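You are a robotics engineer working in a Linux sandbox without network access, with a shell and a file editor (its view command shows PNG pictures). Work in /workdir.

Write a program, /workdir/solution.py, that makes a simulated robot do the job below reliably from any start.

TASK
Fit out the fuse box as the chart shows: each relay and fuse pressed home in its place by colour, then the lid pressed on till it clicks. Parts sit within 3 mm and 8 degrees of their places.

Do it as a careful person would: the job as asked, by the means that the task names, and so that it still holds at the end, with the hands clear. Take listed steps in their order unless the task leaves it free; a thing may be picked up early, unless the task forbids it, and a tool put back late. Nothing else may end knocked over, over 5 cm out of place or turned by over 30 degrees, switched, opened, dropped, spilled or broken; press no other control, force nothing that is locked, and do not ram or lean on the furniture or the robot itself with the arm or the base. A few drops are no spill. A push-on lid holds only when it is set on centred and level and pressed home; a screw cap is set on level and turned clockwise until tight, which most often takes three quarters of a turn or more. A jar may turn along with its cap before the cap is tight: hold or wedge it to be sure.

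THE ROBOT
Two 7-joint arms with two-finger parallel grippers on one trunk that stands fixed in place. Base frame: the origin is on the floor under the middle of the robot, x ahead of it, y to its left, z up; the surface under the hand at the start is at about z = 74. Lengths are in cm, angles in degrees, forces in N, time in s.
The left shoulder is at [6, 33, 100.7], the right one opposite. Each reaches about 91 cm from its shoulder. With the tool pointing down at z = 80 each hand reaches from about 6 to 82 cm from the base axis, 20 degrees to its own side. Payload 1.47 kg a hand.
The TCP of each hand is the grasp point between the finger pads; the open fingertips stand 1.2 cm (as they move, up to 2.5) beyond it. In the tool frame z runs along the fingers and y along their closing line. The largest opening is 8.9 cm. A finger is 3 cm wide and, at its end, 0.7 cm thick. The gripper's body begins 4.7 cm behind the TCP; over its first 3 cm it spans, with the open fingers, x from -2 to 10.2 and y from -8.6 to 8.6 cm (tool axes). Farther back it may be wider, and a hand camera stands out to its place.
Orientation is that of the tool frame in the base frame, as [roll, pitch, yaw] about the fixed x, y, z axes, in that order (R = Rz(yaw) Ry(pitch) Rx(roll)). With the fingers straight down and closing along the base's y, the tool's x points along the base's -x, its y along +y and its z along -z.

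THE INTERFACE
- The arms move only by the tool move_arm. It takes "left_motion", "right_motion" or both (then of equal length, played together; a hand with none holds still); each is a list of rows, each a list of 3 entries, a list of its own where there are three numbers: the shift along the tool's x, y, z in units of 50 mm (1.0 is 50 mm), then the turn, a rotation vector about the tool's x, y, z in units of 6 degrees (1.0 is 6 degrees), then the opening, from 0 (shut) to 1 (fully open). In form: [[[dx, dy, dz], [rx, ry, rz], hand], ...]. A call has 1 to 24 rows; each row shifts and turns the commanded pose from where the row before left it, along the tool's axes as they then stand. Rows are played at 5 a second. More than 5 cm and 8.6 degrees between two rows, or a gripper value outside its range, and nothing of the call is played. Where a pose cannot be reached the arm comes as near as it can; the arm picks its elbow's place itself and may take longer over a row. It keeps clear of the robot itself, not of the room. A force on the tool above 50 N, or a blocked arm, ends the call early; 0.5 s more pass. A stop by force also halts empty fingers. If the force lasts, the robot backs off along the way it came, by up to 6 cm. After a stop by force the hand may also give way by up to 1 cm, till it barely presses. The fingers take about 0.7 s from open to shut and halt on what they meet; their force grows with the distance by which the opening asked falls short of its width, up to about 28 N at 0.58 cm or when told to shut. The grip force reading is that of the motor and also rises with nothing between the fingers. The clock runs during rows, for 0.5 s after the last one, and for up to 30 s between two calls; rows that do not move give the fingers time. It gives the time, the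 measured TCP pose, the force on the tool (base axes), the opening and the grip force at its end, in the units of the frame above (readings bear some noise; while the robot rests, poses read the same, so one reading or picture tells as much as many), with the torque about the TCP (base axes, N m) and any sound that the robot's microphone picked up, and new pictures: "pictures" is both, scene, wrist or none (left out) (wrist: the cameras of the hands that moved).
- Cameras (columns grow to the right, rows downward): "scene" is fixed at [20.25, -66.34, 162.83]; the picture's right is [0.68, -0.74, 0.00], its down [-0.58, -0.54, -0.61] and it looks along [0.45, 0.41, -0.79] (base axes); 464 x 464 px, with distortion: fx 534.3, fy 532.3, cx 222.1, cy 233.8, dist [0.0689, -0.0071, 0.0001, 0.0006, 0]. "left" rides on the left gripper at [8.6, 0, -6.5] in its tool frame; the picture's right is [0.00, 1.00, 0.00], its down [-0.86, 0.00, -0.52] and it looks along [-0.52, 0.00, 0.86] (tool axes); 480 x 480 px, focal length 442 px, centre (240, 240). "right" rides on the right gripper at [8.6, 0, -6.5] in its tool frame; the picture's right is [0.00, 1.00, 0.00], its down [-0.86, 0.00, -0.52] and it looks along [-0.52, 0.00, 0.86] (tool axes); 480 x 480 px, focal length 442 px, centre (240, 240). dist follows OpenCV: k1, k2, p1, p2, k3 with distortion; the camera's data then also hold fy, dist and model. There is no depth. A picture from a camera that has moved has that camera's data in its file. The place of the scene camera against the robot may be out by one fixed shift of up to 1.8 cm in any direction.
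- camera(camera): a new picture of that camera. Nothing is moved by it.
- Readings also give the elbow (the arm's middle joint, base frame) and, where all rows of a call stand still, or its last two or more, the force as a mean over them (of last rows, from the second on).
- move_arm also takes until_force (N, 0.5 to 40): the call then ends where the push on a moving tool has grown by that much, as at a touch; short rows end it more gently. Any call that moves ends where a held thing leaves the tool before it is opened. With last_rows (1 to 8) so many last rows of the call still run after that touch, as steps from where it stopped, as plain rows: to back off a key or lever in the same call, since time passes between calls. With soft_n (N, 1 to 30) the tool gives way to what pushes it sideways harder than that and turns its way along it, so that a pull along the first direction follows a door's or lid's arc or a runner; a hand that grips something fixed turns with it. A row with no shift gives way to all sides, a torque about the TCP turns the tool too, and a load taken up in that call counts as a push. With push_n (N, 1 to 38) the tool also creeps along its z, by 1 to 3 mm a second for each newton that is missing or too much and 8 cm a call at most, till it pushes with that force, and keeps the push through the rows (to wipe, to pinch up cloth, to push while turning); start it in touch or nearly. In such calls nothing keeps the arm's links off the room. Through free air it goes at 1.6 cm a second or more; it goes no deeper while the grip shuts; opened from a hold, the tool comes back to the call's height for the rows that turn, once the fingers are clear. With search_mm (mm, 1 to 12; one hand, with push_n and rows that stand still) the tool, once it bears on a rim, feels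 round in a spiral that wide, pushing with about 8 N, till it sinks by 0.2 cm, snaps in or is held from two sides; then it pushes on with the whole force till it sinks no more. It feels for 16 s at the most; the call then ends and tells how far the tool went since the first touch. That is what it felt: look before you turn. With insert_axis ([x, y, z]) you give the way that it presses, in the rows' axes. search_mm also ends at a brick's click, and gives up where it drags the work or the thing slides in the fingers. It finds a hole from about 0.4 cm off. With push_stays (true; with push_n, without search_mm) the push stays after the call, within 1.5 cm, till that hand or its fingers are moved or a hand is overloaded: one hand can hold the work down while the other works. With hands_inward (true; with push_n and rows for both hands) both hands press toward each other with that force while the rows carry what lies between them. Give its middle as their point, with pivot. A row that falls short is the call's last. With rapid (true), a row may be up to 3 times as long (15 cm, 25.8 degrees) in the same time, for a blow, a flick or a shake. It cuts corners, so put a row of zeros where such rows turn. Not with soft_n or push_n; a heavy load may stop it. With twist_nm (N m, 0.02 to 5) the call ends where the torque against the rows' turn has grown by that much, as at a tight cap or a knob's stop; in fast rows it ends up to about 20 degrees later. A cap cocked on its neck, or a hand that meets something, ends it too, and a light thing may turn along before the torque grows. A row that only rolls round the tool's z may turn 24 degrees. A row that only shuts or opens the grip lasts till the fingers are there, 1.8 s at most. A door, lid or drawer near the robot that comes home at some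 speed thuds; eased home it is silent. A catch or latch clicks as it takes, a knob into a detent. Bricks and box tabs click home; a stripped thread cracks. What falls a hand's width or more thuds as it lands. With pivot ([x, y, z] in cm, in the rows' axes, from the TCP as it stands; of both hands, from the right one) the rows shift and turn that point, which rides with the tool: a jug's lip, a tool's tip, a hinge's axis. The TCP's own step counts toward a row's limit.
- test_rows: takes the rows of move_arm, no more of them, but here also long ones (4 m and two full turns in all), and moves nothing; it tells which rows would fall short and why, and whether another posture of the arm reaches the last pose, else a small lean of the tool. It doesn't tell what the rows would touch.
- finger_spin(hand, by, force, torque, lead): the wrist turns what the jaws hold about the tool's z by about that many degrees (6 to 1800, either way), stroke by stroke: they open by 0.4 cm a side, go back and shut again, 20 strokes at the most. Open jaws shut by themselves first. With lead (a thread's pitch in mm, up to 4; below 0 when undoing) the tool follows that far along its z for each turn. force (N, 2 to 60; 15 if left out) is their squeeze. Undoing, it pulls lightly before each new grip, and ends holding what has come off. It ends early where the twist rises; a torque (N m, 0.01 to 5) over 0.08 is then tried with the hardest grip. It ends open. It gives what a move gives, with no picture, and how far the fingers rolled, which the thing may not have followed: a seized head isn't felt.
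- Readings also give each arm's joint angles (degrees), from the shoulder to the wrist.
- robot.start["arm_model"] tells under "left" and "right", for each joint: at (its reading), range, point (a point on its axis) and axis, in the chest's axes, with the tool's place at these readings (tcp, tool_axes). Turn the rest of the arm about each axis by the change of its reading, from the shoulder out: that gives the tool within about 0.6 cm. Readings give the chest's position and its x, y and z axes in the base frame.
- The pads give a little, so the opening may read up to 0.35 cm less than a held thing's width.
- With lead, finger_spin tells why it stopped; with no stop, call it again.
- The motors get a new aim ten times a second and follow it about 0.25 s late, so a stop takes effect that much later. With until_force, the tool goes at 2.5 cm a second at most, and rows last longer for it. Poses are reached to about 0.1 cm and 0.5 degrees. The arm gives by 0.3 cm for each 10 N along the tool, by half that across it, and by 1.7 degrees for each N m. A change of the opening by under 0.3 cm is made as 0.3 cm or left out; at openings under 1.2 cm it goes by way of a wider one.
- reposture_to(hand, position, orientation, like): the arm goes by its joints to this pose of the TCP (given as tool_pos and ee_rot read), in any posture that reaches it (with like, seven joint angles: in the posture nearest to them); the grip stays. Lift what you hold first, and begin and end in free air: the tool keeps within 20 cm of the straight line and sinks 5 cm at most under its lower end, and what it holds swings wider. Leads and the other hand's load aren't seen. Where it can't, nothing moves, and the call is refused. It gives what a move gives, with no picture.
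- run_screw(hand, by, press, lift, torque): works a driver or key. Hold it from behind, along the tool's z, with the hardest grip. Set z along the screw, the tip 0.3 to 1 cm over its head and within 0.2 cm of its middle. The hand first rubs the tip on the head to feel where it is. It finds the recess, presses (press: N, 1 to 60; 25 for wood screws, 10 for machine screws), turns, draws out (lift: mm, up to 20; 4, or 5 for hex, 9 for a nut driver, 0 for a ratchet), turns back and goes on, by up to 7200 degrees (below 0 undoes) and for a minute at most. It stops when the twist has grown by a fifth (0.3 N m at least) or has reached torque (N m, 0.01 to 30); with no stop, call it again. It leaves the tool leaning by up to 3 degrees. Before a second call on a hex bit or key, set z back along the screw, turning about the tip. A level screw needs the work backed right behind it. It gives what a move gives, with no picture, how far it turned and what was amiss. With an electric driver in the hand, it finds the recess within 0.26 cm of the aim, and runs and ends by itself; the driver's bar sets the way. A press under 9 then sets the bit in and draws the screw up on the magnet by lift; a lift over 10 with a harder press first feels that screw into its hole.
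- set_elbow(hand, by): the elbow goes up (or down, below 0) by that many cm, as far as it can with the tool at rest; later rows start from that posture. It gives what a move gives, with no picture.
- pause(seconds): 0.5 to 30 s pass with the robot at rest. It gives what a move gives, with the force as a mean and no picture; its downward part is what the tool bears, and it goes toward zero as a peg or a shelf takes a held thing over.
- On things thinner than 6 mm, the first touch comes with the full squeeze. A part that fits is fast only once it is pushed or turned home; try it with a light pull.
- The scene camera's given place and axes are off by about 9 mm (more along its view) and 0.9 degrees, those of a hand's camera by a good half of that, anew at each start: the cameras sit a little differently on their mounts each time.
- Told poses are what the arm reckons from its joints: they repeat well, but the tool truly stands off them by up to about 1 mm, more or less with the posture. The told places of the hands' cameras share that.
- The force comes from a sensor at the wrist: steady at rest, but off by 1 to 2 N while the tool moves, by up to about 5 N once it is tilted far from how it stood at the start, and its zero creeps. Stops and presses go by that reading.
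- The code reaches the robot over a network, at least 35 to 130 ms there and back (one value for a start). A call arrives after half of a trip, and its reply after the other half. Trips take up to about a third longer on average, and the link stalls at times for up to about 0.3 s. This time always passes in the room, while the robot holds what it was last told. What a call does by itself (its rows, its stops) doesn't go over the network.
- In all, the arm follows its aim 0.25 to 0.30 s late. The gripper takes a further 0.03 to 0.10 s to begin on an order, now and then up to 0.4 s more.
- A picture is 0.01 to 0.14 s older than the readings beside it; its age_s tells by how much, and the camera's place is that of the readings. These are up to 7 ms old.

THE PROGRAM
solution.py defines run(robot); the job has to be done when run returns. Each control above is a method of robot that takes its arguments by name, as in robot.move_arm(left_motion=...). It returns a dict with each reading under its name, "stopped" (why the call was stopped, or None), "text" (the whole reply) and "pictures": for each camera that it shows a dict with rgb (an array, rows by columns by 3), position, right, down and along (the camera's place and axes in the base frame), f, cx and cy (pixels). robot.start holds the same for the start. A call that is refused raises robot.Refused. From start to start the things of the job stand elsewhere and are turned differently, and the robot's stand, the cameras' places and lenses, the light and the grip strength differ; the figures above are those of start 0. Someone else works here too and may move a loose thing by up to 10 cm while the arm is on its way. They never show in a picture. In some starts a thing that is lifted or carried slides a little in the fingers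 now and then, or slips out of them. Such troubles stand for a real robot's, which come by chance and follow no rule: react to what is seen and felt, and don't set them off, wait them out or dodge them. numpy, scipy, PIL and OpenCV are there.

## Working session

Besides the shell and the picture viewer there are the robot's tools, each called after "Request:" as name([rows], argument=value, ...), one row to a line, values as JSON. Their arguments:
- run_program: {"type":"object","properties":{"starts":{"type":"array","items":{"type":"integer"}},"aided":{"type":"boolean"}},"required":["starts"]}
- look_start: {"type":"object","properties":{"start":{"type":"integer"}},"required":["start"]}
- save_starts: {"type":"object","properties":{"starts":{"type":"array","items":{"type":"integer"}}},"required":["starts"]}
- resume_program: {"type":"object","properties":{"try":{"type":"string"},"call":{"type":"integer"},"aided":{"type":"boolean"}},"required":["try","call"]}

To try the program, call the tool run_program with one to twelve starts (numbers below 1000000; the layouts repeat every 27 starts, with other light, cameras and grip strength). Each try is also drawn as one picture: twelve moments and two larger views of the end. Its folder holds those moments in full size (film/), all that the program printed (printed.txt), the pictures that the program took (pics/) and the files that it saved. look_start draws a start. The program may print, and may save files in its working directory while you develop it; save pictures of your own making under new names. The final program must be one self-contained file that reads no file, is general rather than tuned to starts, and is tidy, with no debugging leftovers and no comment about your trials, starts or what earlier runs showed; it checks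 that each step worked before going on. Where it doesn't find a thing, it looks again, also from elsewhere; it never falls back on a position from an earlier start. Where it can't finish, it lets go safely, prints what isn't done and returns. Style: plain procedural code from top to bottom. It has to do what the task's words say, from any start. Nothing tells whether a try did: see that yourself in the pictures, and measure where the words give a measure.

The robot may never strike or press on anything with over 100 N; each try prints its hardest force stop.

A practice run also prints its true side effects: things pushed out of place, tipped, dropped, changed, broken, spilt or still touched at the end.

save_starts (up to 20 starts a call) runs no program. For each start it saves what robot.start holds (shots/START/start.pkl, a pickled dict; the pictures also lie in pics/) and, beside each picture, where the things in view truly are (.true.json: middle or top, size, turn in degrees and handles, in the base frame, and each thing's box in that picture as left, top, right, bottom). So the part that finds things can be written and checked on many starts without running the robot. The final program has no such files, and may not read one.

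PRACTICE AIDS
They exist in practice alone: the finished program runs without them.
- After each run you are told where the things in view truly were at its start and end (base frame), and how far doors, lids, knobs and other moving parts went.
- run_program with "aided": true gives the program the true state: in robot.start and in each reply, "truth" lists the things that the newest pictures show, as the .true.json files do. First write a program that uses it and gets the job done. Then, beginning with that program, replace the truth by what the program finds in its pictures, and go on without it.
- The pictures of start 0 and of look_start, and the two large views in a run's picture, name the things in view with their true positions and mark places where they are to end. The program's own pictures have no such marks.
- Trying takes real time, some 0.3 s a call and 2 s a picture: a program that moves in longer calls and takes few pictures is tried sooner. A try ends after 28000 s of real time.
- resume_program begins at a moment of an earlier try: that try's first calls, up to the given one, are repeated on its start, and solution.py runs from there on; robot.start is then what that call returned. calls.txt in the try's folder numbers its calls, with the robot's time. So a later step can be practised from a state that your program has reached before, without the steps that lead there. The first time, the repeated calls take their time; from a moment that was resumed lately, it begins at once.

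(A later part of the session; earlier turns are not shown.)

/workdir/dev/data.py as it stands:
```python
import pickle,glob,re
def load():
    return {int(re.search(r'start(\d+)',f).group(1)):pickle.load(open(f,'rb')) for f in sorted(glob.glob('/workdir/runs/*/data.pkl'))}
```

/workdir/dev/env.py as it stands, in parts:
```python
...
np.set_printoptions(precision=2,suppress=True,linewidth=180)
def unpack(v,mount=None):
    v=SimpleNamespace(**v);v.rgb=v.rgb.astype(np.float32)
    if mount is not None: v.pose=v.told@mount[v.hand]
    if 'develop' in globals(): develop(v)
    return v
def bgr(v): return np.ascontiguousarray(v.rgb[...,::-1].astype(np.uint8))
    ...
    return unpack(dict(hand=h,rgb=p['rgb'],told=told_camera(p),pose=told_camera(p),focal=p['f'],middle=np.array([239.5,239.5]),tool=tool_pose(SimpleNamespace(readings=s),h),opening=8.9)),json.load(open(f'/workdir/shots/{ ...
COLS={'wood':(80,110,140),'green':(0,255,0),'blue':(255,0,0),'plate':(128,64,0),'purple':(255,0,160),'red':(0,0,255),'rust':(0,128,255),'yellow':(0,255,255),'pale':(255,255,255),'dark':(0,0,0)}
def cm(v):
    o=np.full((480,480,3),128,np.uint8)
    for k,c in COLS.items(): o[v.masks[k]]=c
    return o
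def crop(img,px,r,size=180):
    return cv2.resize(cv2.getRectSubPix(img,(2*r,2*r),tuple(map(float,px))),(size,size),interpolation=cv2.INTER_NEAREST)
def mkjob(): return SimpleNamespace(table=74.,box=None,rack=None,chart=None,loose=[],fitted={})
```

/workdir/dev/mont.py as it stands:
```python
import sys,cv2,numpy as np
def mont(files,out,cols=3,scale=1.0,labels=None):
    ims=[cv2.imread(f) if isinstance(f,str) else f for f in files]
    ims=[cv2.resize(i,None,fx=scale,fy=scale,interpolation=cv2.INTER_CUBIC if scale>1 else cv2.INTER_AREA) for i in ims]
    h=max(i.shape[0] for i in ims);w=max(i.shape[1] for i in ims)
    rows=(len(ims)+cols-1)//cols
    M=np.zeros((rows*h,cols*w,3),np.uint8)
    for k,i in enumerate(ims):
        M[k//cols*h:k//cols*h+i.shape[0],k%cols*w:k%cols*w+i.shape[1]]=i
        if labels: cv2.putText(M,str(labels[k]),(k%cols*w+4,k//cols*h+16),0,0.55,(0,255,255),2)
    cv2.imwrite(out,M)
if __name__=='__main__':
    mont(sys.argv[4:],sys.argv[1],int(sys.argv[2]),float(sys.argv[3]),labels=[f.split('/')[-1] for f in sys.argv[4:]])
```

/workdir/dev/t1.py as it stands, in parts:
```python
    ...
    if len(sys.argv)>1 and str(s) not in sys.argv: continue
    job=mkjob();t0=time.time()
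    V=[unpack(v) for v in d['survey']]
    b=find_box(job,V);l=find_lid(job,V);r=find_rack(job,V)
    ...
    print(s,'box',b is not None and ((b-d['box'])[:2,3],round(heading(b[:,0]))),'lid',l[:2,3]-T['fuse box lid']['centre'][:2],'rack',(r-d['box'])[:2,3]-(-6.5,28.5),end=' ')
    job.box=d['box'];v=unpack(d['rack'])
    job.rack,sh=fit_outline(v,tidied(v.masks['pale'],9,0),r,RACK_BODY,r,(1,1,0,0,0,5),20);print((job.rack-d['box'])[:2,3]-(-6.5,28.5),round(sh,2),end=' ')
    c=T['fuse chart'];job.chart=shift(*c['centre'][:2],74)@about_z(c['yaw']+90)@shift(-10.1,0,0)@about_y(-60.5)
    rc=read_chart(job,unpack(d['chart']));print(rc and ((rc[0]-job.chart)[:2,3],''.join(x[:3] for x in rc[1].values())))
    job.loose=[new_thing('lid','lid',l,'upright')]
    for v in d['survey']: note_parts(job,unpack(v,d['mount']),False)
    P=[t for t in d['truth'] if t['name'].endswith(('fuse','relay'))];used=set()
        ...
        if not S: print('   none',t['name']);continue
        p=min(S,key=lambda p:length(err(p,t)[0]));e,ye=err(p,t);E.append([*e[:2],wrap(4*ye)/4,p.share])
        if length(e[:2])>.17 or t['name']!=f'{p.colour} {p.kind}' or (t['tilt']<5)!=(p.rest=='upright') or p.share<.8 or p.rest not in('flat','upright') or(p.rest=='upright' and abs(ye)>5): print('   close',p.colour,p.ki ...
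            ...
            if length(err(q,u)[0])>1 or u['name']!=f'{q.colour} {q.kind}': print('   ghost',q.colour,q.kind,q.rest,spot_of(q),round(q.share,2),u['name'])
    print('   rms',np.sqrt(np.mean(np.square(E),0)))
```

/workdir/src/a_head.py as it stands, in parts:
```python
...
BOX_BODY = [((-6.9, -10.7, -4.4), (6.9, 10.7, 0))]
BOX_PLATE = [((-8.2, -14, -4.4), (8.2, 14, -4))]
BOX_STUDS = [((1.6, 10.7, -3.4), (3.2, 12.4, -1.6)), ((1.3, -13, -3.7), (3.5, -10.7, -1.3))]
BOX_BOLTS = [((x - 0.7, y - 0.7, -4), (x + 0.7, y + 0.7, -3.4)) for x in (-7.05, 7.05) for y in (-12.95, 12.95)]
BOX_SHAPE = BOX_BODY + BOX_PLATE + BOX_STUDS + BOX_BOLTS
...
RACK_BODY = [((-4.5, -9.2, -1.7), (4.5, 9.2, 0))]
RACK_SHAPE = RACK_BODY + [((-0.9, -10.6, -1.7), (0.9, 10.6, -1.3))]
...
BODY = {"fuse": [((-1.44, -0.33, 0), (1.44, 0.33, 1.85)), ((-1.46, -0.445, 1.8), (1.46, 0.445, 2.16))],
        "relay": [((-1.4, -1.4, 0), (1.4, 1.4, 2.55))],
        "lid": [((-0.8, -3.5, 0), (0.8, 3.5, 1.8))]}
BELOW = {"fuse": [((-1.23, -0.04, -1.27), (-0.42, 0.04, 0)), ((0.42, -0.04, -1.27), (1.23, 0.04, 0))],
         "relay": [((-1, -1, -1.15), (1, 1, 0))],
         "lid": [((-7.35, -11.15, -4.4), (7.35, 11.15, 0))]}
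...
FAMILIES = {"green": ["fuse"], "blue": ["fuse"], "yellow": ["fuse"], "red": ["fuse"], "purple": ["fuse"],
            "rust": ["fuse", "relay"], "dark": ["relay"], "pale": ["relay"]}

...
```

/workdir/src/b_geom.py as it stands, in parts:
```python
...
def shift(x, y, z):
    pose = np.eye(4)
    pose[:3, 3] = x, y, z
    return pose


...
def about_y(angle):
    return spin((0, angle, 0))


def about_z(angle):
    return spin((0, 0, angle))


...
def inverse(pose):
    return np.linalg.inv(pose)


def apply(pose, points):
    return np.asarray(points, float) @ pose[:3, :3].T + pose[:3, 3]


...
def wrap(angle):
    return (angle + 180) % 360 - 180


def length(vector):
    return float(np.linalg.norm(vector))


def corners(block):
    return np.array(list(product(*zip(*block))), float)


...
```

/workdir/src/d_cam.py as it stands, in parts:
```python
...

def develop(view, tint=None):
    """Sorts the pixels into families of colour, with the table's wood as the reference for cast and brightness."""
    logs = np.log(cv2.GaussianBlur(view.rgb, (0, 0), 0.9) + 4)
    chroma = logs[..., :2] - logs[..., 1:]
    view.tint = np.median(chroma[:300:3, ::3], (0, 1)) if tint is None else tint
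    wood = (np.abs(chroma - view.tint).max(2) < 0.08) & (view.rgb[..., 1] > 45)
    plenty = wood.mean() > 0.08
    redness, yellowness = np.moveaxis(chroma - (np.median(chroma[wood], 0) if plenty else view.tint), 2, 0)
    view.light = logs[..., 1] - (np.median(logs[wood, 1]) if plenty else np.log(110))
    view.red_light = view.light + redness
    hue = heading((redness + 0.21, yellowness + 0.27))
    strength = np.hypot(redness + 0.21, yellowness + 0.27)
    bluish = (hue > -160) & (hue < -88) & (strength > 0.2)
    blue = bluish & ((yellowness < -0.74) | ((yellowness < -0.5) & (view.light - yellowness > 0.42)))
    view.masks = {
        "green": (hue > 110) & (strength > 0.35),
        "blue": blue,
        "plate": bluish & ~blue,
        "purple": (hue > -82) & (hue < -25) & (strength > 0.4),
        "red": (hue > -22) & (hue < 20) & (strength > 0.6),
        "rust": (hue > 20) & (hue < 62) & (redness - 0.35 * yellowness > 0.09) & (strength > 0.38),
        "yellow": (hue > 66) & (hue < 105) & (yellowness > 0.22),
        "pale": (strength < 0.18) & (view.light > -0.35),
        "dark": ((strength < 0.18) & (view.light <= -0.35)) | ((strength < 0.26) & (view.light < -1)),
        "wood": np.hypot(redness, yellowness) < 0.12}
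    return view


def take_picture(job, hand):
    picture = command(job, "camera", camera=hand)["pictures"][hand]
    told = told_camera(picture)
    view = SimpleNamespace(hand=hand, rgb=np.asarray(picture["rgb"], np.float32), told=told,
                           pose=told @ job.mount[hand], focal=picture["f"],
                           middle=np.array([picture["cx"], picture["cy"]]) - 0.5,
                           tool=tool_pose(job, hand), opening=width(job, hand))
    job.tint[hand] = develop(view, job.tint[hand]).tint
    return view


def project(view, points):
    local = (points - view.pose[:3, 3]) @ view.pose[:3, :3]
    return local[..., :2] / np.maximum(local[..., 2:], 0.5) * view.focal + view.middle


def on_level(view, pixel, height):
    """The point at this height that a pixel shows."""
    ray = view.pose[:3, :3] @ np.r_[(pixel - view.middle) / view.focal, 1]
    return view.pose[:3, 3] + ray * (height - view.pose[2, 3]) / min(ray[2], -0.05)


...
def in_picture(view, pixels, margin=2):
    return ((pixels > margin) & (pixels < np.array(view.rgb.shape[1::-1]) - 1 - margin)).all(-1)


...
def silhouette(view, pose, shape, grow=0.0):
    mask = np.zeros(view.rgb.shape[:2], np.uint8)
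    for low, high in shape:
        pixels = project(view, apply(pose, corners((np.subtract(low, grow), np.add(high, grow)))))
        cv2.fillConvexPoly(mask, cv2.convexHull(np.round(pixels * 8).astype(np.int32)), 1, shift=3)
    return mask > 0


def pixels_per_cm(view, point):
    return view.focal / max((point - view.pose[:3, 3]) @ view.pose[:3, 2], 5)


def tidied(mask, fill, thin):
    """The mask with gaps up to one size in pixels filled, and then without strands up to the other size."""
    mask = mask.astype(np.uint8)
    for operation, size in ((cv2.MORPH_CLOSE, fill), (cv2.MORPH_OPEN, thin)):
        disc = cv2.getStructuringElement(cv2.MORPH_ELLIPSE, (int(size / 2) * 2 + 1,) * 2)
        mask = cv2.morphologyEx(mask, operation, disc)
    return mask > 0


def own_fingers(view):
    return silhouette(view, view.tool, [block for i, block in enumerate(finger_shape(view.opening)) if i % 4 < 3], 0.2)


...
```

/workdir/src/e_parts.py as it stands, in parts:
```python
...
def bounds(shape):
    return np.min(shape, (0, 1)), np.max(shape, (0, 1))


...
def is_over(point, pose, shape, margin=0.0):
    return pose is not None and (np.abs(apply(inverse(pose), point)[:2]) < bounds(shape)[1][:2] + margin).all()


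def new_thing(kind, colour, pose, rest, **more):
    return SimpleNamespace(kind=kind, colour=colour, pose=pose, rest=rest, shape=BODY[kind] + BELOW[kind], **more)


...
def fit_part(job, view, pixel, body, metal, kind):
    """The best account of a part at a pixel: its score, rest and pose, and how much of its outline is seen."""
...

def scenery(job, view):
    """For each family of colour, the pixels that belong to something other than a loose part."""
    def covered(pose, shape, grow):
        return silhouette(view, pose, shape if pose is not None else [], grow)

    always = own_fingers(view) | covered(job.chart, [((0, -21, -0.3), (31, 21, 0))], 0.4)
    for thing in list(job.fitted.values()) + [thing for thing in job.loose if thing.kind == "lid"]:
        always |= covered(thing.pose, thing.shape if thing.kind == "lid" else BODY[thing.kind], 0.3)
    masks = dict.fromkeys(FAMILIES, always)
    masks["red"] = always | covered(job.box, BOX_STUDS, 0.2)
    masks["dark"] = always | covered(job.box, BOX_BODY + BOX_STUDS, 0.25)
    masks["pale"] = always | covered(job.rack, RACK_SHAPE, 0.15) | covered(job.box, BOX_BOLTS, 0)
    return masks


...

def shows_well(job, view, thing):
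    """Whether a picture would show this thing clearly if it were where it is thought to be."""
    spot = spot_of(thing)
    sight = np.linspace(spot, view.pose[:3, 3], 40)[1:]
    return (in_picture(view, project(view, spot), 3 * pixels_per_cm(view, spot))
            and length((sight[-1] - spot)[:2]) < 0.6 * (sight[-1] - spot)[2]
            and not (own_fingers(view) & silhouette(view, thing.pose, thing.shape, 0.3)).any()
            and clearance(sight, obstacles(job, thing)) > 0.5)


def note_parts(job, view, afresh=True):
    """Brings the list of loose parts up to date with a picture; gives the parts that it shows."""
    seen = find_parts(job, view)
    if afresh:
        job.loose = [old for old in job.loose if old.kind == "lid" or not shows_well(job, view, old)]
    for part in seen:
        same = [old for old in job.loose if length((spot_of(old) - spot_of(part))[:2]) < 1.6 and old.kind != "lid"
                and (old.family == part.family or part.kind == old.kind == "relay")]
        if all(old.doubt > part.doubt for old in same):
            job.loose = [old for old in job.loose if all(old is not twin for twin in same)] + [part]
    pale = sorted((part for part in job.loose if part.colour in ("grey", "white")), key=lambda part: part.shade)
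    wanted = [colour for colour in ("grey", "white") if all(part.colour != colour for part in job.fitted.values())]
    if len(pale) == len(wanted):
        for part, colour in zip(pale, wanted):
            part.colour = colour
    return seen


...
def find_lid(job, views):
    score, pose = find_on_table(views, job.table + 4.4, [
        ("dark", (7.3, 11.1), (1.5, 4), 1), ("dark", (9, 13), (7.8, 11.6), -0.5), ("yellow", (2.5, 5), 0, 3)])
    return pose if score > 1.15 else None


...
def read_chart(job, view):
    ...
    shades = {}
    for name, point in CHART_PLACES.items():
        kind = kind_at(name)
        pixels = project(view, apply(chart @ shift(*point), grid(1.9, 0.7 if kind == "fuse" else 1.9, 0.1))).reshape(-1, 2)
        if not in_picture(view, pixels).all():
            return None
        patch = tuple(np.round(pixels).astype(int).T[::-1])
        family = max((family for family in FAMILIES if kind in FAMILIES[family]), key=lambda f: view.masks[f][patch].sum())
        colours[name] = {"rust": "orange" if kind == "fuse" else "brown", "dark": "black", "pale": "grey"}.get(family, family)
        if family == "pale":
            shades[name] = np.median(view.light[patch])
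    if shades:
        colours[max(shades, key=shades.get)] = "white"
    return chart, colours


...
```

View /workdir/v/a.png

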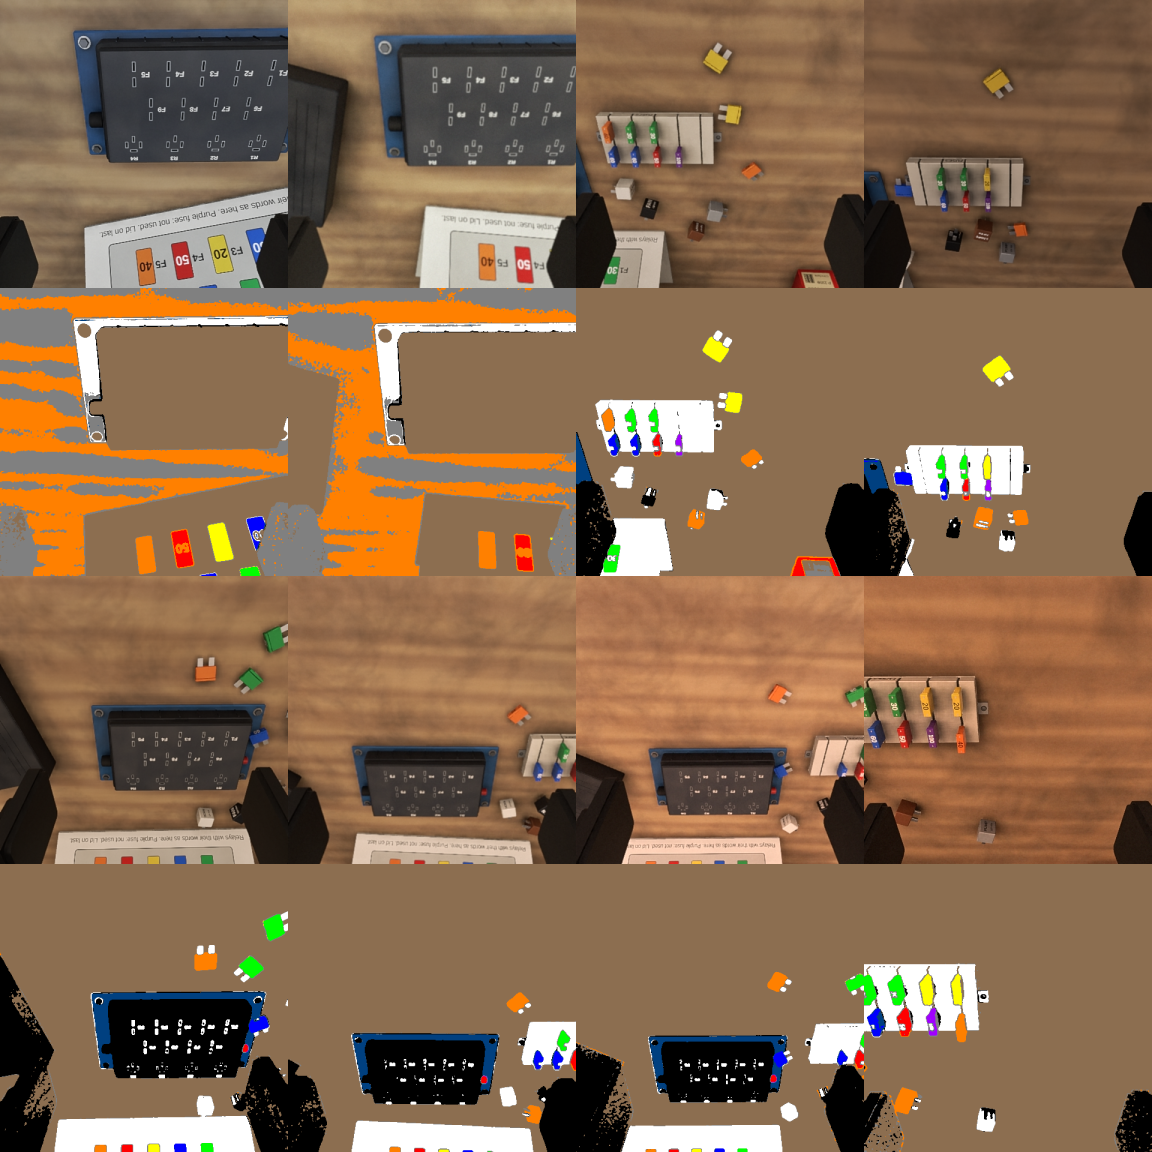

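```bash
cd /workdir && python - <<'E'
import re
def sub(f,a,b):
    s=open(f).read(); assert s.count(a)==1,(f,a,s.count(a)); open(f,'w').write(s.replace(a,b))
sub('src/d_cam.py','''    view.tint = np.median(chroma[:300:3, ::3], (0, 1)) if tint is None else tint
''','''    if tint is None:
        warmth = chroma.sum(2)
        tint = np.median(chroma[np.abs(warmth - np.percentile(warmth, 80)) < 0.1], 0)
    view.tint = tint
''')
sub('src/d_cam.py','''        "dark": ((strength < 0.18) & (view.light <= -0.35)) | ((strength < 0.26) & (view.light < -1)),
        "wood": np.hypot(redness, yellowness) < 0.12}
''','''        "dark": (strength < np.interp(view.light, (-1.5, -0.7), (0.4, 0.18))) & (view.light <= -0.35),
        "wood": np.hypot(redness, yellowness) < 0.12}
    view.masks["plain"] = view.masks["pale"] | view.masks["dark"]
''')
sub('src/a_head.py','''"rust": ["fuse", "relay"], "dark": ["relay"], "pale": ["relay"]}''','''"rust": ["fuse", "relay"], "plain": ["relay"]}
SHADES = ["black", "grey", "white"]''')
s=open('src/e_parts.py').read()
a=s.index('def scenery');b=s.index('def shows_well')
s=s[:a]+'''def part_masks(job, view):
    """For each family of colour, the pixels that may belong to a loose part."""
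    def covered(pose, shape, grow):
        return silhouette(view, pose, shape if pose is not None else [], grow)

    taken = own_fingers(view) | covered(job.chart, [((0, -21, -0.3), (31, 21, 0))], 0.4)
    for thing in list(job.fitted.values()) + [thing for thing in job.loose if thing.kind == "lid"]:
        taken |= covered(thing.pose, thing.shape if thing.kind == "lid" else BODY[thing.kind], 0.3)
    masks = {family: view.masks[family] & ~taken for family in FAMILIES}
    masks["blue"] |= view.masks["plate"] & ~taken & ~covered(job.box, BOX_SHAPE, 0.5)
    masks["red"] &= ~covered(job.box, BOX_STUDS, 0.2)
    masks["plain"] &= (~covered(job.box, BOX_BODY + BOX_STUDS, 0.25) | view.masks["pale"]) & ~covered(job.box, BOX_BOLTS, 0)
    masks["plain"] &= ~covered(job.rack, RACK_SHAPE, 0.15) | view.masks["dark"]
    return masks


def colour_name(view, family, kind, pixels):
    """The colour of a part of this family and kind, or None if it is too light or too dark for one."""
    if family == "rust":
        bright = np.percentile(view.red_light[pixels], 70)
        return ("orange" if bright > -0.05 else None) if kind == "fuse" else ("brown" if bright < 0.2 else None)
    if family == "plain":
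        return SHADES[np.searchsorted((-0.33, 0.43), np.percentile(view.light[pixels], 65))]
    return family


def find_parts(job, view):
    """The loose fuses and relays that a picture shows."""
    masks, parts = part_masks(job, view), []
    scale = pixels_per_cm(view, on_level(view, view.middle, job.table + 2))
    metal = np.where(masks["plain"] & view.masks["pale"], 1.0, -0.5 * ~view.masks["pale"])
    for family, kinds in FAMILIES.items():
        thick = 0.4 if "fuse" in kinds else 1.4
        body = tidied(tidied(masks[family], 0, 2 * ("relay" in kinds)), 0.55 * scale, thick * scale)
        left = body.copy()
        for _ in range(10):
            depth = cv2.distanceTransform(np.pad(left, 1).astype(np.uint8), cv2.DIST_L2, 3)[1:-1, 1:-1]
            if depth.max() < 0.6 * thick * scale:
                break
            pixels, pixel = np.argwhere(left)[:, ::-1], np.array(cv2.minMaxLoc(depth)[3])
            for _ in range(4):
                near = pixels[np.linalg.norm(pixels - pixel, axis=1) < 2 * scale]
                pixel = near.mean(0)
            patch = tuple(near.T[::-1])
            left[patch] = False
            colours = {kind: colour_name(view, family, kind, patch) for kind in kinds}
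            if depth.max() > 3 * scale or not any(colours.values()):
                labels = cv2.connectedComponents(body.astype(np.uint8))[1]
                left &= labels != labels[patch][0]
                continue
            score, rest, pose, share, kind = max(((*fit_part(job, view, pixel, body, metal, kind), kind)
                                                  for kind in kinds if colours[kind]), key=lambda option: option[0])
            on_table = (view.masks["wood"][silhouette(view, pose, BODY[kind], 2.5)].mean() > 0.2
                        or is_over(pose[:3, 3], job.box, BOX_PLATE, 2) or is_over(pose[:3, 3], job.rack, RACK_BODY, 1))
            if share > 0.45 and score > (1 if kind == "fuse" else 4) and on_table:
                left &= ~silhouette(view, pose, BODY[kind], 0.2)
                if in_picture(view, project(view, apply(pose, corners(bounds(BODY[kind])))), 0).all():
                    sight = pose[:3, 3] - view.pose[:3, 3]
                    parts.append(new_thing(kind, colours[kind], pose, rest, family=family, share=share,
                                           shade=np.percentile(view.light[patch], 65),
                                           doubt=(length(sight) + 2 * length(sight[:2])) / share, seen_by=view.hand))
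    return parts


'''+s[b:]
open('src/e_parts.py','w').write(s)
sub('src/e_parts.py','''    pale = sorted((part for part in job.loose if part.colour in ("grey", "white")), key=lambda part: part.shade)
    wanted = [colour for colour in ("grey", "white") if all(part.colour != colour for part in job.fitted.values())]
    if len(pale) == len(wanted):
        for part, colour in zip(pale, wanted):''','''    plain = sorted((part for part in job.loose if part.colour in SHADES), key=lambda part: part.shade)
    wanted = [colour for colour in SHADES if all(part.colour != colour for part in job.fitted.values())]
    if len(plain) == len(wanted):
        for part, colour in zip(plain, wanted):''')
sub('src/e_parts.py','''        colours[name] = {"rust": "orange" if kind == "fuse" else "brown", "dark": "black", "pale": "grey"}.get(family, family)
        if family == "pale":
            shades[name] = np.median(view.light[patch])
    if shades:
        colours[max(shades, key=shades.get)] = "white"
''','''        colours[name] = family if family != "rust" else "orange" if kind == "fuse" else "brown"
        if family == "plain":
            shades[name] = np.median(view.light[patch])
    colours.update(zip(sorted(shades, key=shades.get), SHADES))
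''')
sub('dev/env.py','def unpack(v,mount=None):','def unpack(v,mount=None,tint=None):')
sub('dev/env.py',"if 'develop' in globals(): develop(v)","""develop(v,tint and tint.get(v.hand))
    if tint is not None: tint.setdefault(v.hand,v.tint)""")
sub('dev/env.py',"tint and tint.get(v.hand)","tint.get(v.hand) if tint else None")
s=open('dev/t1.py').read()
s=s.replace("job=mkjob();","job=mkjob();TI={};").replace("unpack(v)","unpack(v,None,TI)").replace("unpack(d['rack'])","unpack(d['rack'],None,TI)").replace("unpack(d['chart'])","unpack(d['chart'],None,TI)").replace("unpack(v,d['mount'])","unpack(v,d['mount'],TI)")
s=s.replace("E.append([*e[:2],wrap(4*ye)/4,p.share])","E.append([*e[:2],wrap(4*ye)/4,p.share]);SH+=[(t['name'][:5],round(float(p.shade),2))]*(p.kind=='relay')").replace("E=[]","E=[];SH=[]").replace("np.sqrt(np.mean(np.square(E),0))","np.sqrt(np.mean(np.square(E),0)),sorted(SH)")
open('dev/t1.py','w').write(s)
open('dev/sub.py','w').write('''def sub(f,a,b):
    f='/workdir/'+f;s=open(f).read(); assert s.count(a)==1,(f,a,s.count(a)); open(f,'w').write(s.replace(a,b))
def between(f,a,b,new):
    f='/workdir/'+f;s=open(f).read();i=s.index(a);j=s.index(b,i) if b else len(s);open(f,'w').write(s[:i]+new+s[j:])
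''')
E
cd dev; export OMP_NUM_THREADS=1 OPENBLAS_NUM_THREADS=1; (python t1.py 5 12 14 17 >/tmp/a 2>&1 & python t1.py 2 21 25 7 >/tmp/b 2>&1; wait); cat /tmp/a /tmp/b | cut -c1-220
```

```text
5 box (array([ 0.5, -0.5]), 0) lid [-0.2 -0.5] rack [ 0. -1.] [ 0.01 -0.04] 0.88 None
   survey orange fuse flat [ 59.03 -13.27  74.41] 0.88 | orange fuse 83 [-0.01 -0.15 -0.43] -67
   missed [('purple fuse', [63.8, 7.1, 76.1])] 9.7
   rms [0.04 0.05 8.01 0.95] [('black', -0.73), ('brown', -0.37), ('grey ', 0.29), ('white', 0.77)]
12 box (array([0.5, 1. ]), 3) lid [0.8 0.5] rack [0.5 0.5] [0.04 0.07] 0.84 None
   survey grey relay flat [21.92 19.07 75.4 ] 0.5 | yellow fuse 87 [-20.52  13.34   1.  ] -53
   survey white relay flat [80.59 20.35 75.4 ] 0.72 | grey relay 90 [ 0.17 -0.06  0.  ] 1
   survey blue fuse flat [72.01 -4.73 74.41] 1.0 | blue fuse 90 [ 0.1   0.11 -0.43] 92
   missed [('purple fuse', [63.8, 12.1, 76.1])] 9.9
   ghost yellow fuse upside down [55.52 -5.51 75.08] 0.65 yellow fuse
   close grey relay flat 0.79 | grey relay 90 [0.02 0.06 0.  ] 0
   close white relay flat 0.62 | white relay 90 [ 0.08 -0.03  0.  ] 1
   rms [0.04 0.04 0.59 0.92] [('black', -0.84), ('brown', -0.45), ('grey ', 0.31), ('white', 0.66)]
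14 box (array([ 1. , -0.5]), -3) lid [ 0.4 -0.6] rack [ 0.  -0.5] [-0.12 -0.04] 0.84 (array([ 0.08, -0.07]), 'blagrewhibrooragrebluyelgrebluyelredora')
   missed [('purple fuse', [58.8, 17.1, 76.1])] 10.4
   rms [ 0.11  0.04 11.19  0.95] [('black', -0.79), ('brown', -0.35), ('grey ', 0.22), ('white', 0.75)]
17 box (array([-0.5,  0. ]), 3) lid [-0.3  0. ] rack [0.5 0. ] [0.03 0.06] 0.82 None
   missed [('red fuse', [63.8, 13.5, 76.1]), ('brown relay', [69.8, 20.0, 75.9]), ('purple fuse', [63.8, 17.1, 76.1])] 10.9
   close white relay upright 0.65 | white relay 92 [0.12 0.38 0.35] -1
   close orange fuse flat 0.89 | brown relay 0 [-8.35  4.7  -1.53] 170
   rms [2.64 1.49 3.34 0.92] [('black', -0.65), ('grey ', 0.33), ('white', 0.61)]
2 box (array([ 0. , -0.5]), -3) lid [ 0.  -0.1] rack [ 0.  -0.5] [ 0.01 -0.08] 0.83 None
   missed [] 10.3
   close grey relay flat 0.54 | grey relay 90 [-0.01 -0.15  0.  ] 0
   rms [0.03 0.11 0.36 0.89] [('black', -0.87), ('brown', -0.34), ('grey ', 0.37), ('white', 0.74)]
21 box (array([-0.5,  0. ]), 0) lid [0.1 0. ] rack [ 0.  -0.5] [0.03 0.04] 0.78 None
   missed [('red fuse', [63.8, 3.5, 76.1]), ('purple fuse', [63.8, 7.1, 76.1])] 8.6
   rms [0.04 0.05 0.51 0.97] [('black', -0.71), ('brown', -0.4), ('grey ', 0.23), ('white', 0.66)]
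25 box (array([0. , 0.5]), 0) lid [0.4 0.3] rack [0. 0.] [-0.01  0.09] 0.85 None
   survey blue fuse flat [ 69.4  -10.5   74.41] 1.0 | blue fuse 80 [ 0.03 -0.02 -0.43] 55
   missed [('red fuse', [68.8, 3.5, 76.1]), ('purple fuse', [68.8, 7.1, 76.1])] 9.1
   close brown relay flat 0.78 | brown relay 90 [0.06 0.12 0.  ] 0
   rms [ 0.04  0.09 12.54  0.9 ] [('black', -0.8), ('brown', -0.4), ('grey ', 0.34), ('white', 0.7)]
7 box (array([ 1. , -0.5]), -3) lid [ 0.4 -0.4] rack [ 0.5 -0.5] [-0.02  0.01] 0.84 None
   missed [('purple fuse', [58.8, 22.1, 76.1])] 8.8
   rms [0.05 0.05 0.54 0.96] [('black', -0.83), ('brown', -0.42), ('grey ', 0.3), ('white', 0.78)]
```

```bash
cd /workdir/dev && cat >> env.py <<'E'
def draw(v,parts,img=None):
    img=bgr(v) if img is None else img
    for p in parts:
        for sh,c in ((BODY[p.kind],(0,255,0)),(BELOW[p.kind],(255,0,255))):
            cv2.drawContours(img,cv2.findContours(silhouette(v,p.pose,sh).astype(np.uint8),cv2.RETR_EXTERNAL,1)[0],-1,c,1)
    return img
def setup(d):
    job=mkjob();TI={};T={t['name']:t for t in d['truth']}
    V=[unpack(v,d['mount'],TI) for v in d['survey']]
    job.box=d['box'];job.rack=d['box']@shift(-6.5,28.5,-2.7)
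    c=T['fuse chart'];job.chart=shift(*c['centre'][:2],74)@about_z(c['yaw']+90)@shift(-10.1,0,0)@about_y(-60.5)
    job.loose=[new_thing('lid','lid',find_lid(job,V),'upright')]
    return job,TI,V
E
cat > v2.py <<'E'
from env import *
D=load();I=[]
for s,names in ((17,['white relay','brown relay']),(5,['orange fuse']),(14,['orange fuse','blue fuse']),(25,['blue fuse']),(2,['grey relay']),(12,['white relay'])):
    d=D[s];job,TI,V=setup(d)
    for t,v in d['close']:
        if t['name'] in names and (t['centre'][2]>74.5):
            v=unpack(v,None,TI);px=project(v,np.array(t['centre']));I+=[crop(draw(v,find_parts(job,v)),px,70,240),crop(cm(v),px,70,240)]
    if s in(17,25):
        v=unpack(d['rack'],None,TI);P=find_parts(job,v);print([(p.colour,p.rest,round(p.share,2),apply(inverse(job.rack),p.pose[:3,3])) for p in P])
        I+=[crop(draw(v,P),(240,240),190,240),crop(cm(v),(240,240),190,240)]
mont(I,'/workdir/v/a.png',6,0.9)
E
python v2.py
```

```text
[('blue', 'upright', np.float64(0.96), array([ 2.32, -7.13,  0.  ])), ('blue', 'upright', np.float64(0.7), array([ 2.32, -3.55,  0.  ])), ('yellow', 'flat', np.float64(0.8), array([-8.14,  6.72, -1.35])), ('brown', 'upright', np.float64(0.92), array([ 8.35,  6.46, -0.55])), ('orange', 'upside down', np.float64(0.6), array([-0.02, 11.22,  0.46]))]
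[('green', 'upright', np.float64(0.61), array([-2.29,  0.08,  0.  ])), ('blue', 'flat', np.float64(0.94), array([  1.95, -13.72,  -1.35])), ('blue', 'upright', np.float64(0.63), array([ 2.3 , -3.51,  0.  ])), ('yellow', 'upright', np.float64(0.93), array([-2.35,  7.26,  0.  ])), ('orange', 'upright', np.float64(0.93), array([2.29, 7.28, 0.  ]))]
```

View /workdir/v/a.png

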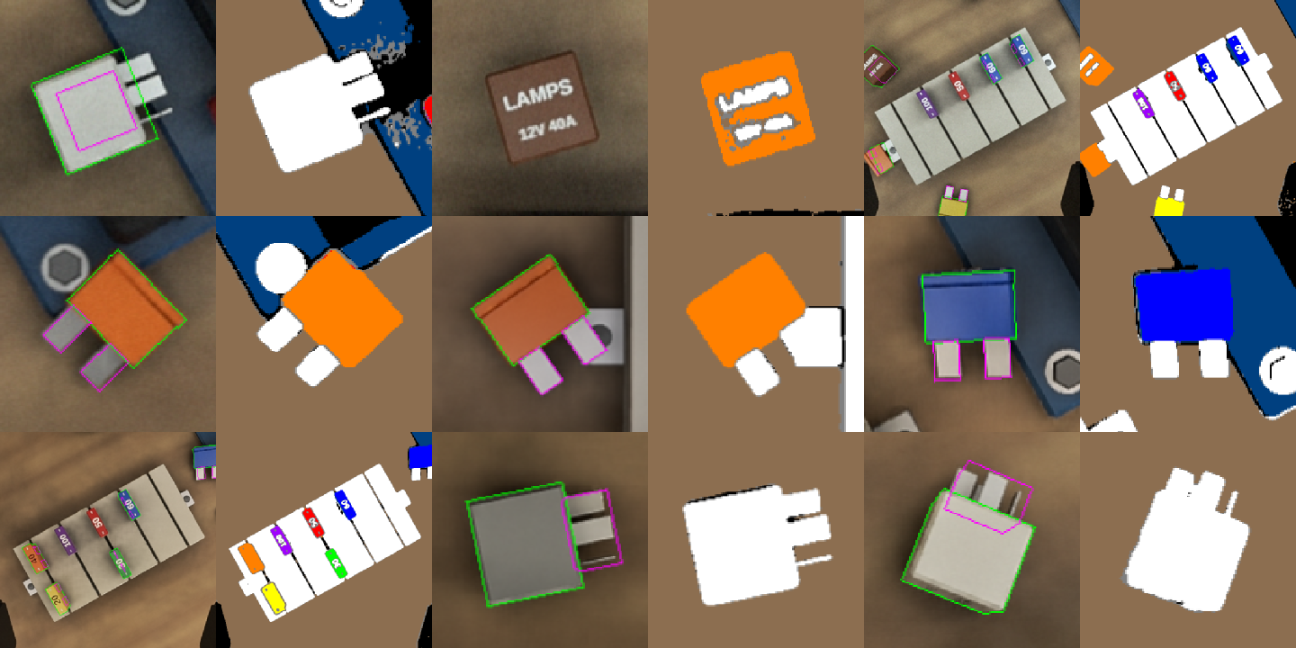

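```bash
cd /workdir/dev && python - <<'E'
from sub import *
sub('src/d_cam.py','''def develop(view, tint=None):
    """Sorts the pixels into families of colour, with the table's wood as the reference for cast and brightness."""
    logs = np.log(cv2.GaussianBlur(view.rgb, (0, 0), 0.9) + 4)
''','''def disc(size):
    return cv2.getStructuringElement(cv2.MORPH_ELLIPSE, (int(size / 2) * 2 + 1,) * 2)


def develop(view, tint=None):
    """Sorts the pixels into families of colour, with the table's wood as the reference for cast and brightness."""
    without_print = cv2.morphologyEx(cv2.GaussianBlur(view.rgb, (0, 0), 0.8), cv2.MORPH_OPEN, disc(0.42 * view.scale))
    logs = np.log(without_print + 4)
''')
sub('src/d_cam.py','''    bluish = (hue > -160) & (hue < -88) & (strength > 0.2)
    blue = bluish & ((yellowness < -0.74) | ((yellowness < -0.5) & (view.light - yellowness > 0.42)))
''','''    bluish = (hue > -160) & (hue < -88)
''')
sub('src/d_cam.py','''        "blue": blue,
        "plate": bluish & ~blue,
''','''        "blue": bluish & ((yellowness < -0.74) | ((yellowness < -0.5) & (view.light - yellowness > 0.42))),
        "navy": bluish & (strength > 0.3),
        "plate": bluish & (strength > 0.12) & (view.light < 0),
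''')
sub('src/d_cam.py','''    job.tint[hand] = develop''','''    view.scale = pixels_per_cm(view, on_level(view, view.middle, job.table + 2))
    job.tint[hand] = develop''')
sub('src/d_cam.py','''    mask = mask.astype(np.uint8)
    for operation, size in ((cv2.MORPH_CLOSE, fill), (cv2.MORPH_OPEN, thin)):
        disc = cv2.getStructuringElement(cv2.MORPH_ELLIPSE, (int(size / 2) * 2 + 1,) * 2)
        mask = cv2.morphologyEx(mask, operation, disc)
    return mask > 0
''','''    filled = cv2.morphologyEx(mask.astype(np.uint8), cv2.MORPH_CLOSE, disc(fill))
    return cv2.morphologyEx(filled, cv2.MORPH_OPEN, disc(thin)) > 0
''')
sub('src/e_parts.py','''view.masks["plate"] & ~taken & ~covered(job.box, BOX_SHAPE, 0.5)
''','''view.masks["navy"] & ~taken & ~covered(job.box, BOX_SHAPE, 0.5)
    masks["plain"] &= ~(view.masks["plate"] & covered(job.box, BOX_PLATE, 0.3))
''')
sub('src/e_parts.py','''    masks, parts = part_masks(job, view), []
    scale = pixels_per_cm(view, on_level(view, view.middle, job.table + 2))
''','''    masks, scale, parts = part_masks(job, view), view.scale, []
''')
sub('dev/env.py','    develop(v,','    v.scale=pixels_per_cm(v,on_level(v,v.middle,76))\n    develop(v,')
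E
export OMP_NUM_THREADS=1 OPENBLAS_NUM_THREADS=1; (python t1.py 5 12 14 17 >/tmp/a 2>&1 & python t1.py 2 21 25 7 >/tmp/b 2>&1; wait); cat /tmp/a /tmp/b | cut -c1-150; python v2.py >/dev/null
```

```text
5 box (array([ 0.5, -0.5]), 0) lid [-0.2 -0.5] rack [ 0. -1.] [ 0.02 -0.04] 0.85 None
   survey orange fuse flat [ 59.04 -13.27  74.41] 0.88 | orange fuse 83 [-0.   -0.15 -0.43] -67
   missed [('blue fuse', [63.8, -0.1, 76.1]), ('purple fuse', [63.8, 7.1, 76.1])] 10.8
   rms [0.04 0.05 8.05 0.94] [('black', -0.77), ('brown', -0.38), ('grey ', 0.28), ('white', 0.78)]
12 box (array([0.5, 1. ]), 3) lid [0.8 0.5] rack [0.5 0.5] [0.04 0.07] 0.83 None
   survey grey relay flat [21.92 19.06 75.4 ] 0.5 | yellow fuse 87 [-20.51  13.33   1.  ] -53
   survey blue fuse flat [72.01 -4.73 74.41] 1.0 | blue fuse 90 [ 0.1   0.1  -0.43] 93
   missed [('purple fuse', [63.8, 12.1, 76.1])] 9.8
   ghost yellow fuse upside down [55.52 -5.51 75.08] 0.65 yellow fuse
   close white relay flat 0.61 | white relay 90 [ 0.08 -0.03  0.  ] 1
   rms [0.04 0.04 0.58 0.92] [('black', -0.87), ('brown', -0.46), ('grey ', 0.31), ('white', 0.67)]
14 box (array([ 1. , -0.5]), -3) lid [ 0.4 -0.6] rack [ 0.  -0.5] [-0.12 -0.04] 0.85 (array([ 0.07, -0.07]), 'blagrewhibrooragrebluyelgrebluyelredora'
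   missed [('purple fuse', [58.8, 17.1, 76.1])] 12.2
   rms [ 0.11  0.04 11.17  0.94] [('black', -0.81), ('brown', -0.35), ('grey ', 0.22), ('white', 0.75)]
17 box (array([-0.5,  0. ]), 3) lid [-0.3  0. ] rack [0.5 0. ] [0.04 0.06] 0.81 None
   missed [('red fuse', [63.8, 13.5, 76.1]), ('brown relay', [69.8, 20.0, 75.9]), ('purple fuse', [63.8, 17.1, 76.1])] 11.5
   close orange fuse flat 0.88 | brown relay 0 [-8.36  4.7  -1.53] 169
   rms [2.64 1.49 3.37 0.93] [('black', -0.68), ('grey ', 0.33), ('white', 0.62)]
2 box (array([ 0. , -0.5]), -3) lid [ 0.  -0.1] rack [ 0.  -0.5] [ 0.01 -0.1 ] 0.84 None
   missed [] 10.6
   close grey relay flat 0.52 | grey relay 90 [-0.01 -0.16  0.  ] 0
   rms [0.03 0.11 0.34 0.87] [('black', -0.89), ('brown', -0.34), ('grey ', 0.37), ('white', 0.74)]
21 box (array([-0.5,  0. ]), 0) lid [0.1 0. ] rack [ 0.  -0.5] [0.03 0.04] 0.78 None
   missed [('red fuse', [63.8, 3.5, 76.1]), ('purple fuse', [63.8, 7.1, 76.1])] 9.0
   rms [0.04 0.05 0.52 0.96] [('black', -0.72), ('brown', -0.4), ('grey ', 0.23), ('white', 0.66)]
25 box (array([0. , 0.5]), 0) lid [0.4 0.3] rack [0. 0.] [-0.01  0.09] 0.83 None
   survey blue fuse flat [ 69.4  -10.51  74.41] 1.0 | blue fuse 80 [ 0.03 -0.02 -0.43] 54
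   missed [('blue fuse', [68.8, -0.1, 76.1]), ('red fuse', [68.8, 3.5, 76.1]), ('purple fuse', [68.8, 7.1, 76.1])] 12.4
   close brown relay flat 0.78 | brown relay 90 [0.07 0.11 0.  ] 0
   rms [ 0.04  0.09 12.46  0.9 ] [('black', -0.82), ('brown', -0.41), ('grey ', 0.33), ('white', 0.7)]
7 box (array([1., 0.]), -3) lid [ 0.4 -0.4] rack [ 0.5 -0.5] [-0.03  0.01] 0.83 None
   missed [('blue fuse', [58.8, 14.9, 76.1]), ('purple fuse', [58.8, 22.1, 76.1])] 9.4
   rms [0.05 0.05 0.6  0.94] [('black', -0.86), ('brown', -0.43), ('grey ', 0.3), ('white', 0.78)]
```

View /workdir/v/a.png

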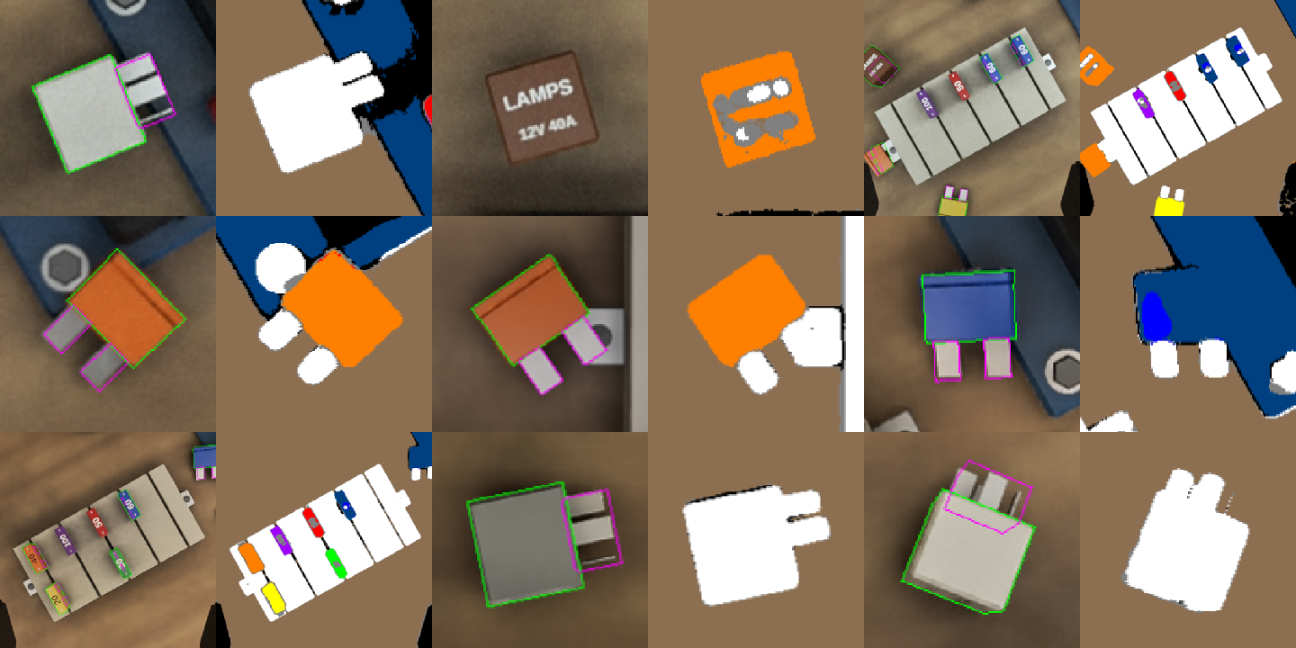

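```bash
cd /workdir/dev && python - <<'E'
from sub import *
sub('src/d_cam.py','''    without_print = cv2.morphologyEx(cv2.GaussianBlur(view.rgb, (0, 0), 0.8), cv2.MORPH_OPEN, disc(0.42 * view.scale))
    logs = np.log(without_print + 4)
''','''    logs = np.log(cv2.GaussianBlur(view.rgb, (0, 0), 0.8) + 4)
''')
sub('src/d_cam.py','''def disc(size):
    return cv2.getStructuringElement(cv2.MORPH_ELLIPSE, (int(size / 2) * 2 + 1,) * 2)


''','')
sub('src/d_cam.py','''def tidied(''','''def disc(size):
    return cv2.getStructuringElement(cv2.MORPH_ELLIPSE, (int(size / 2) * 2 + 1,) * 2)


def tidied(''')
sub('src/d_cam.py','''(hue < -25) & (strength > 0.4)''','''(hue < -25) & (strength > 0.28)''')
sub('src/d_cam.py','''(hue < 20) & (strength > 0.6)''','''(hue < 20) & (strength > 0.45)''')
sub('src/e_parts.py','''        thick = 0.4 if "fuse" in kinds else 1.4
        body = tidied(tidied(masks[family], 0, 2 * ("relay" in kinds)), 0.55 * scale, thick * scale)
''','''        gap, thick = (1.2, 0.35) if "fuse" in kinds else (0.5, 1.4)
        body = tidied(tidied(masks[family], 0, 2 * ("relay" in kinds)), gap * scale, thick * scale)
''')
sub('src/e_parts.py','''if in_picture(view, project(view, apply(pose, corners(bounds(BODY[kind])))), 0).all():''','''if in_picture(view, near, 0.3 * scale).all():''')
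sub('dev/env.py',"'blue':(255,0,0),'plate':(128,64,0),","'plate':(128,64,0),'blue':(255,0,0),")
sub('dev/t1.py',"    E=[];SH=[]","""    v=unpack(d['rack'],None,TI);R=find_parts(job,v);print('   rack',sum(t['tilt']<5 and 'fuse' in t['name'] for t in P),[(p.colour[:3],round(float(p.share),2)) for p in R if p.rest=='upright'])
    E=[];SH=[]""")
E
export OMP_NUM_THREADS=1 OPENBLAS_NUM_THREADS=1; (python t1.py 5 12 14 17 >/tmp/a 2>&1 & python t1.py 2 21 25 7 >/tmp/b 2>&1; wait); cat /tmp/a /tmp/b | cut -c1-170 | grep -v rms | sed 's/ box.*//'
```

```text
5
   survey orange fuse flat [ 59.04 -13.27  74.41] 0.88 | orange fuse 83 [-0.   -0.15 -0.43] -67
   missed [] 11.3
   rack 5 [('gre', 0.79), ('blu', 0.64), ('yel', 0.95), ('pur', 0.69), ('ora', 0.98)]
12
   survey grey relay flat [21.92 19.07 75.4 ] 0.5 | yellow fuse 87 [-20.52  13.34   1.  ] -53
   survey white relay flat [80.6  20.34 75.4 ] 0.72 | grey relay 90 [ 0.16 -0.07  0.  ] 0
   survey blue fuse flat [72.01 -4.73 74.41] 1.0 | blue fuse 90 [ 0.09  0.11 -0.43] 92
   missed [] 11.2
   rack 3 [('gre', 0.51), ('red', 0.7), ('pur', 0.69)]
   ghost yellow fuse upside down [55.52 -5.52 75.08] 0.67 yellow fuse
   close white relay flat 0.63 | white relay 90 [ 0.08 -0.03  0.  ] 1
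14
   missed [] 12.2
   rack 4 [('blu', 0.64), ('red', 0.73), ('pur', 0.68), ('ora', 0.91)]
17
   missed [] 11.0
   rack 4 [('blu', 0.94), ('blu', 0.66), ('red', 0.65), ('pur', 0.68), ('bro', 0.96)]
   close brown relay upright 0.61 | brown relay 0 [-0.01 -0.07 -0.05] 1
2
   missed [] 11.4
   rack 6 [('gre', 0.6), ('gre', 0.81), ('blu', 0.6), ('yel', 0.74), ('red', 0.67), ('pur', 0.84)]
   close orange fuse flat 0.99 | orange fuse 87 [-0.02 -0.17 -0.03] 1
   close grey relay flat 0.54 | grey relay 90 [-0.01 -0.16  0.  ] 0
21
   missed [] 11.2
   rack 2 [('red', 0.75), ('pur', 0.71)]
25
   survey blue fuse flat [ 69.4  -10.5   74.41] 1.0 | blue fuse 80 [ 0.03 -0.02 -0.43] 55
   missed [] 11.6
   rack 6 [('gre', 0.75), ('blu', 0.77), ('yel', 0.94), ('red', 0.74), ('pur', 0.68), ('ora', 0.93)]
   close brown relay flat 0.78 | brown relay 90 [0.06 0.12 0.  ] 0
7
   missed [('purple fuse', [58.8, 22.1, 76.1])] 9.5
   rack 4 [('blu', 0.62), ('yel', 0.94), ('yel', 0.91), ('pur', 0.65), ('gre', 0.93)]
```

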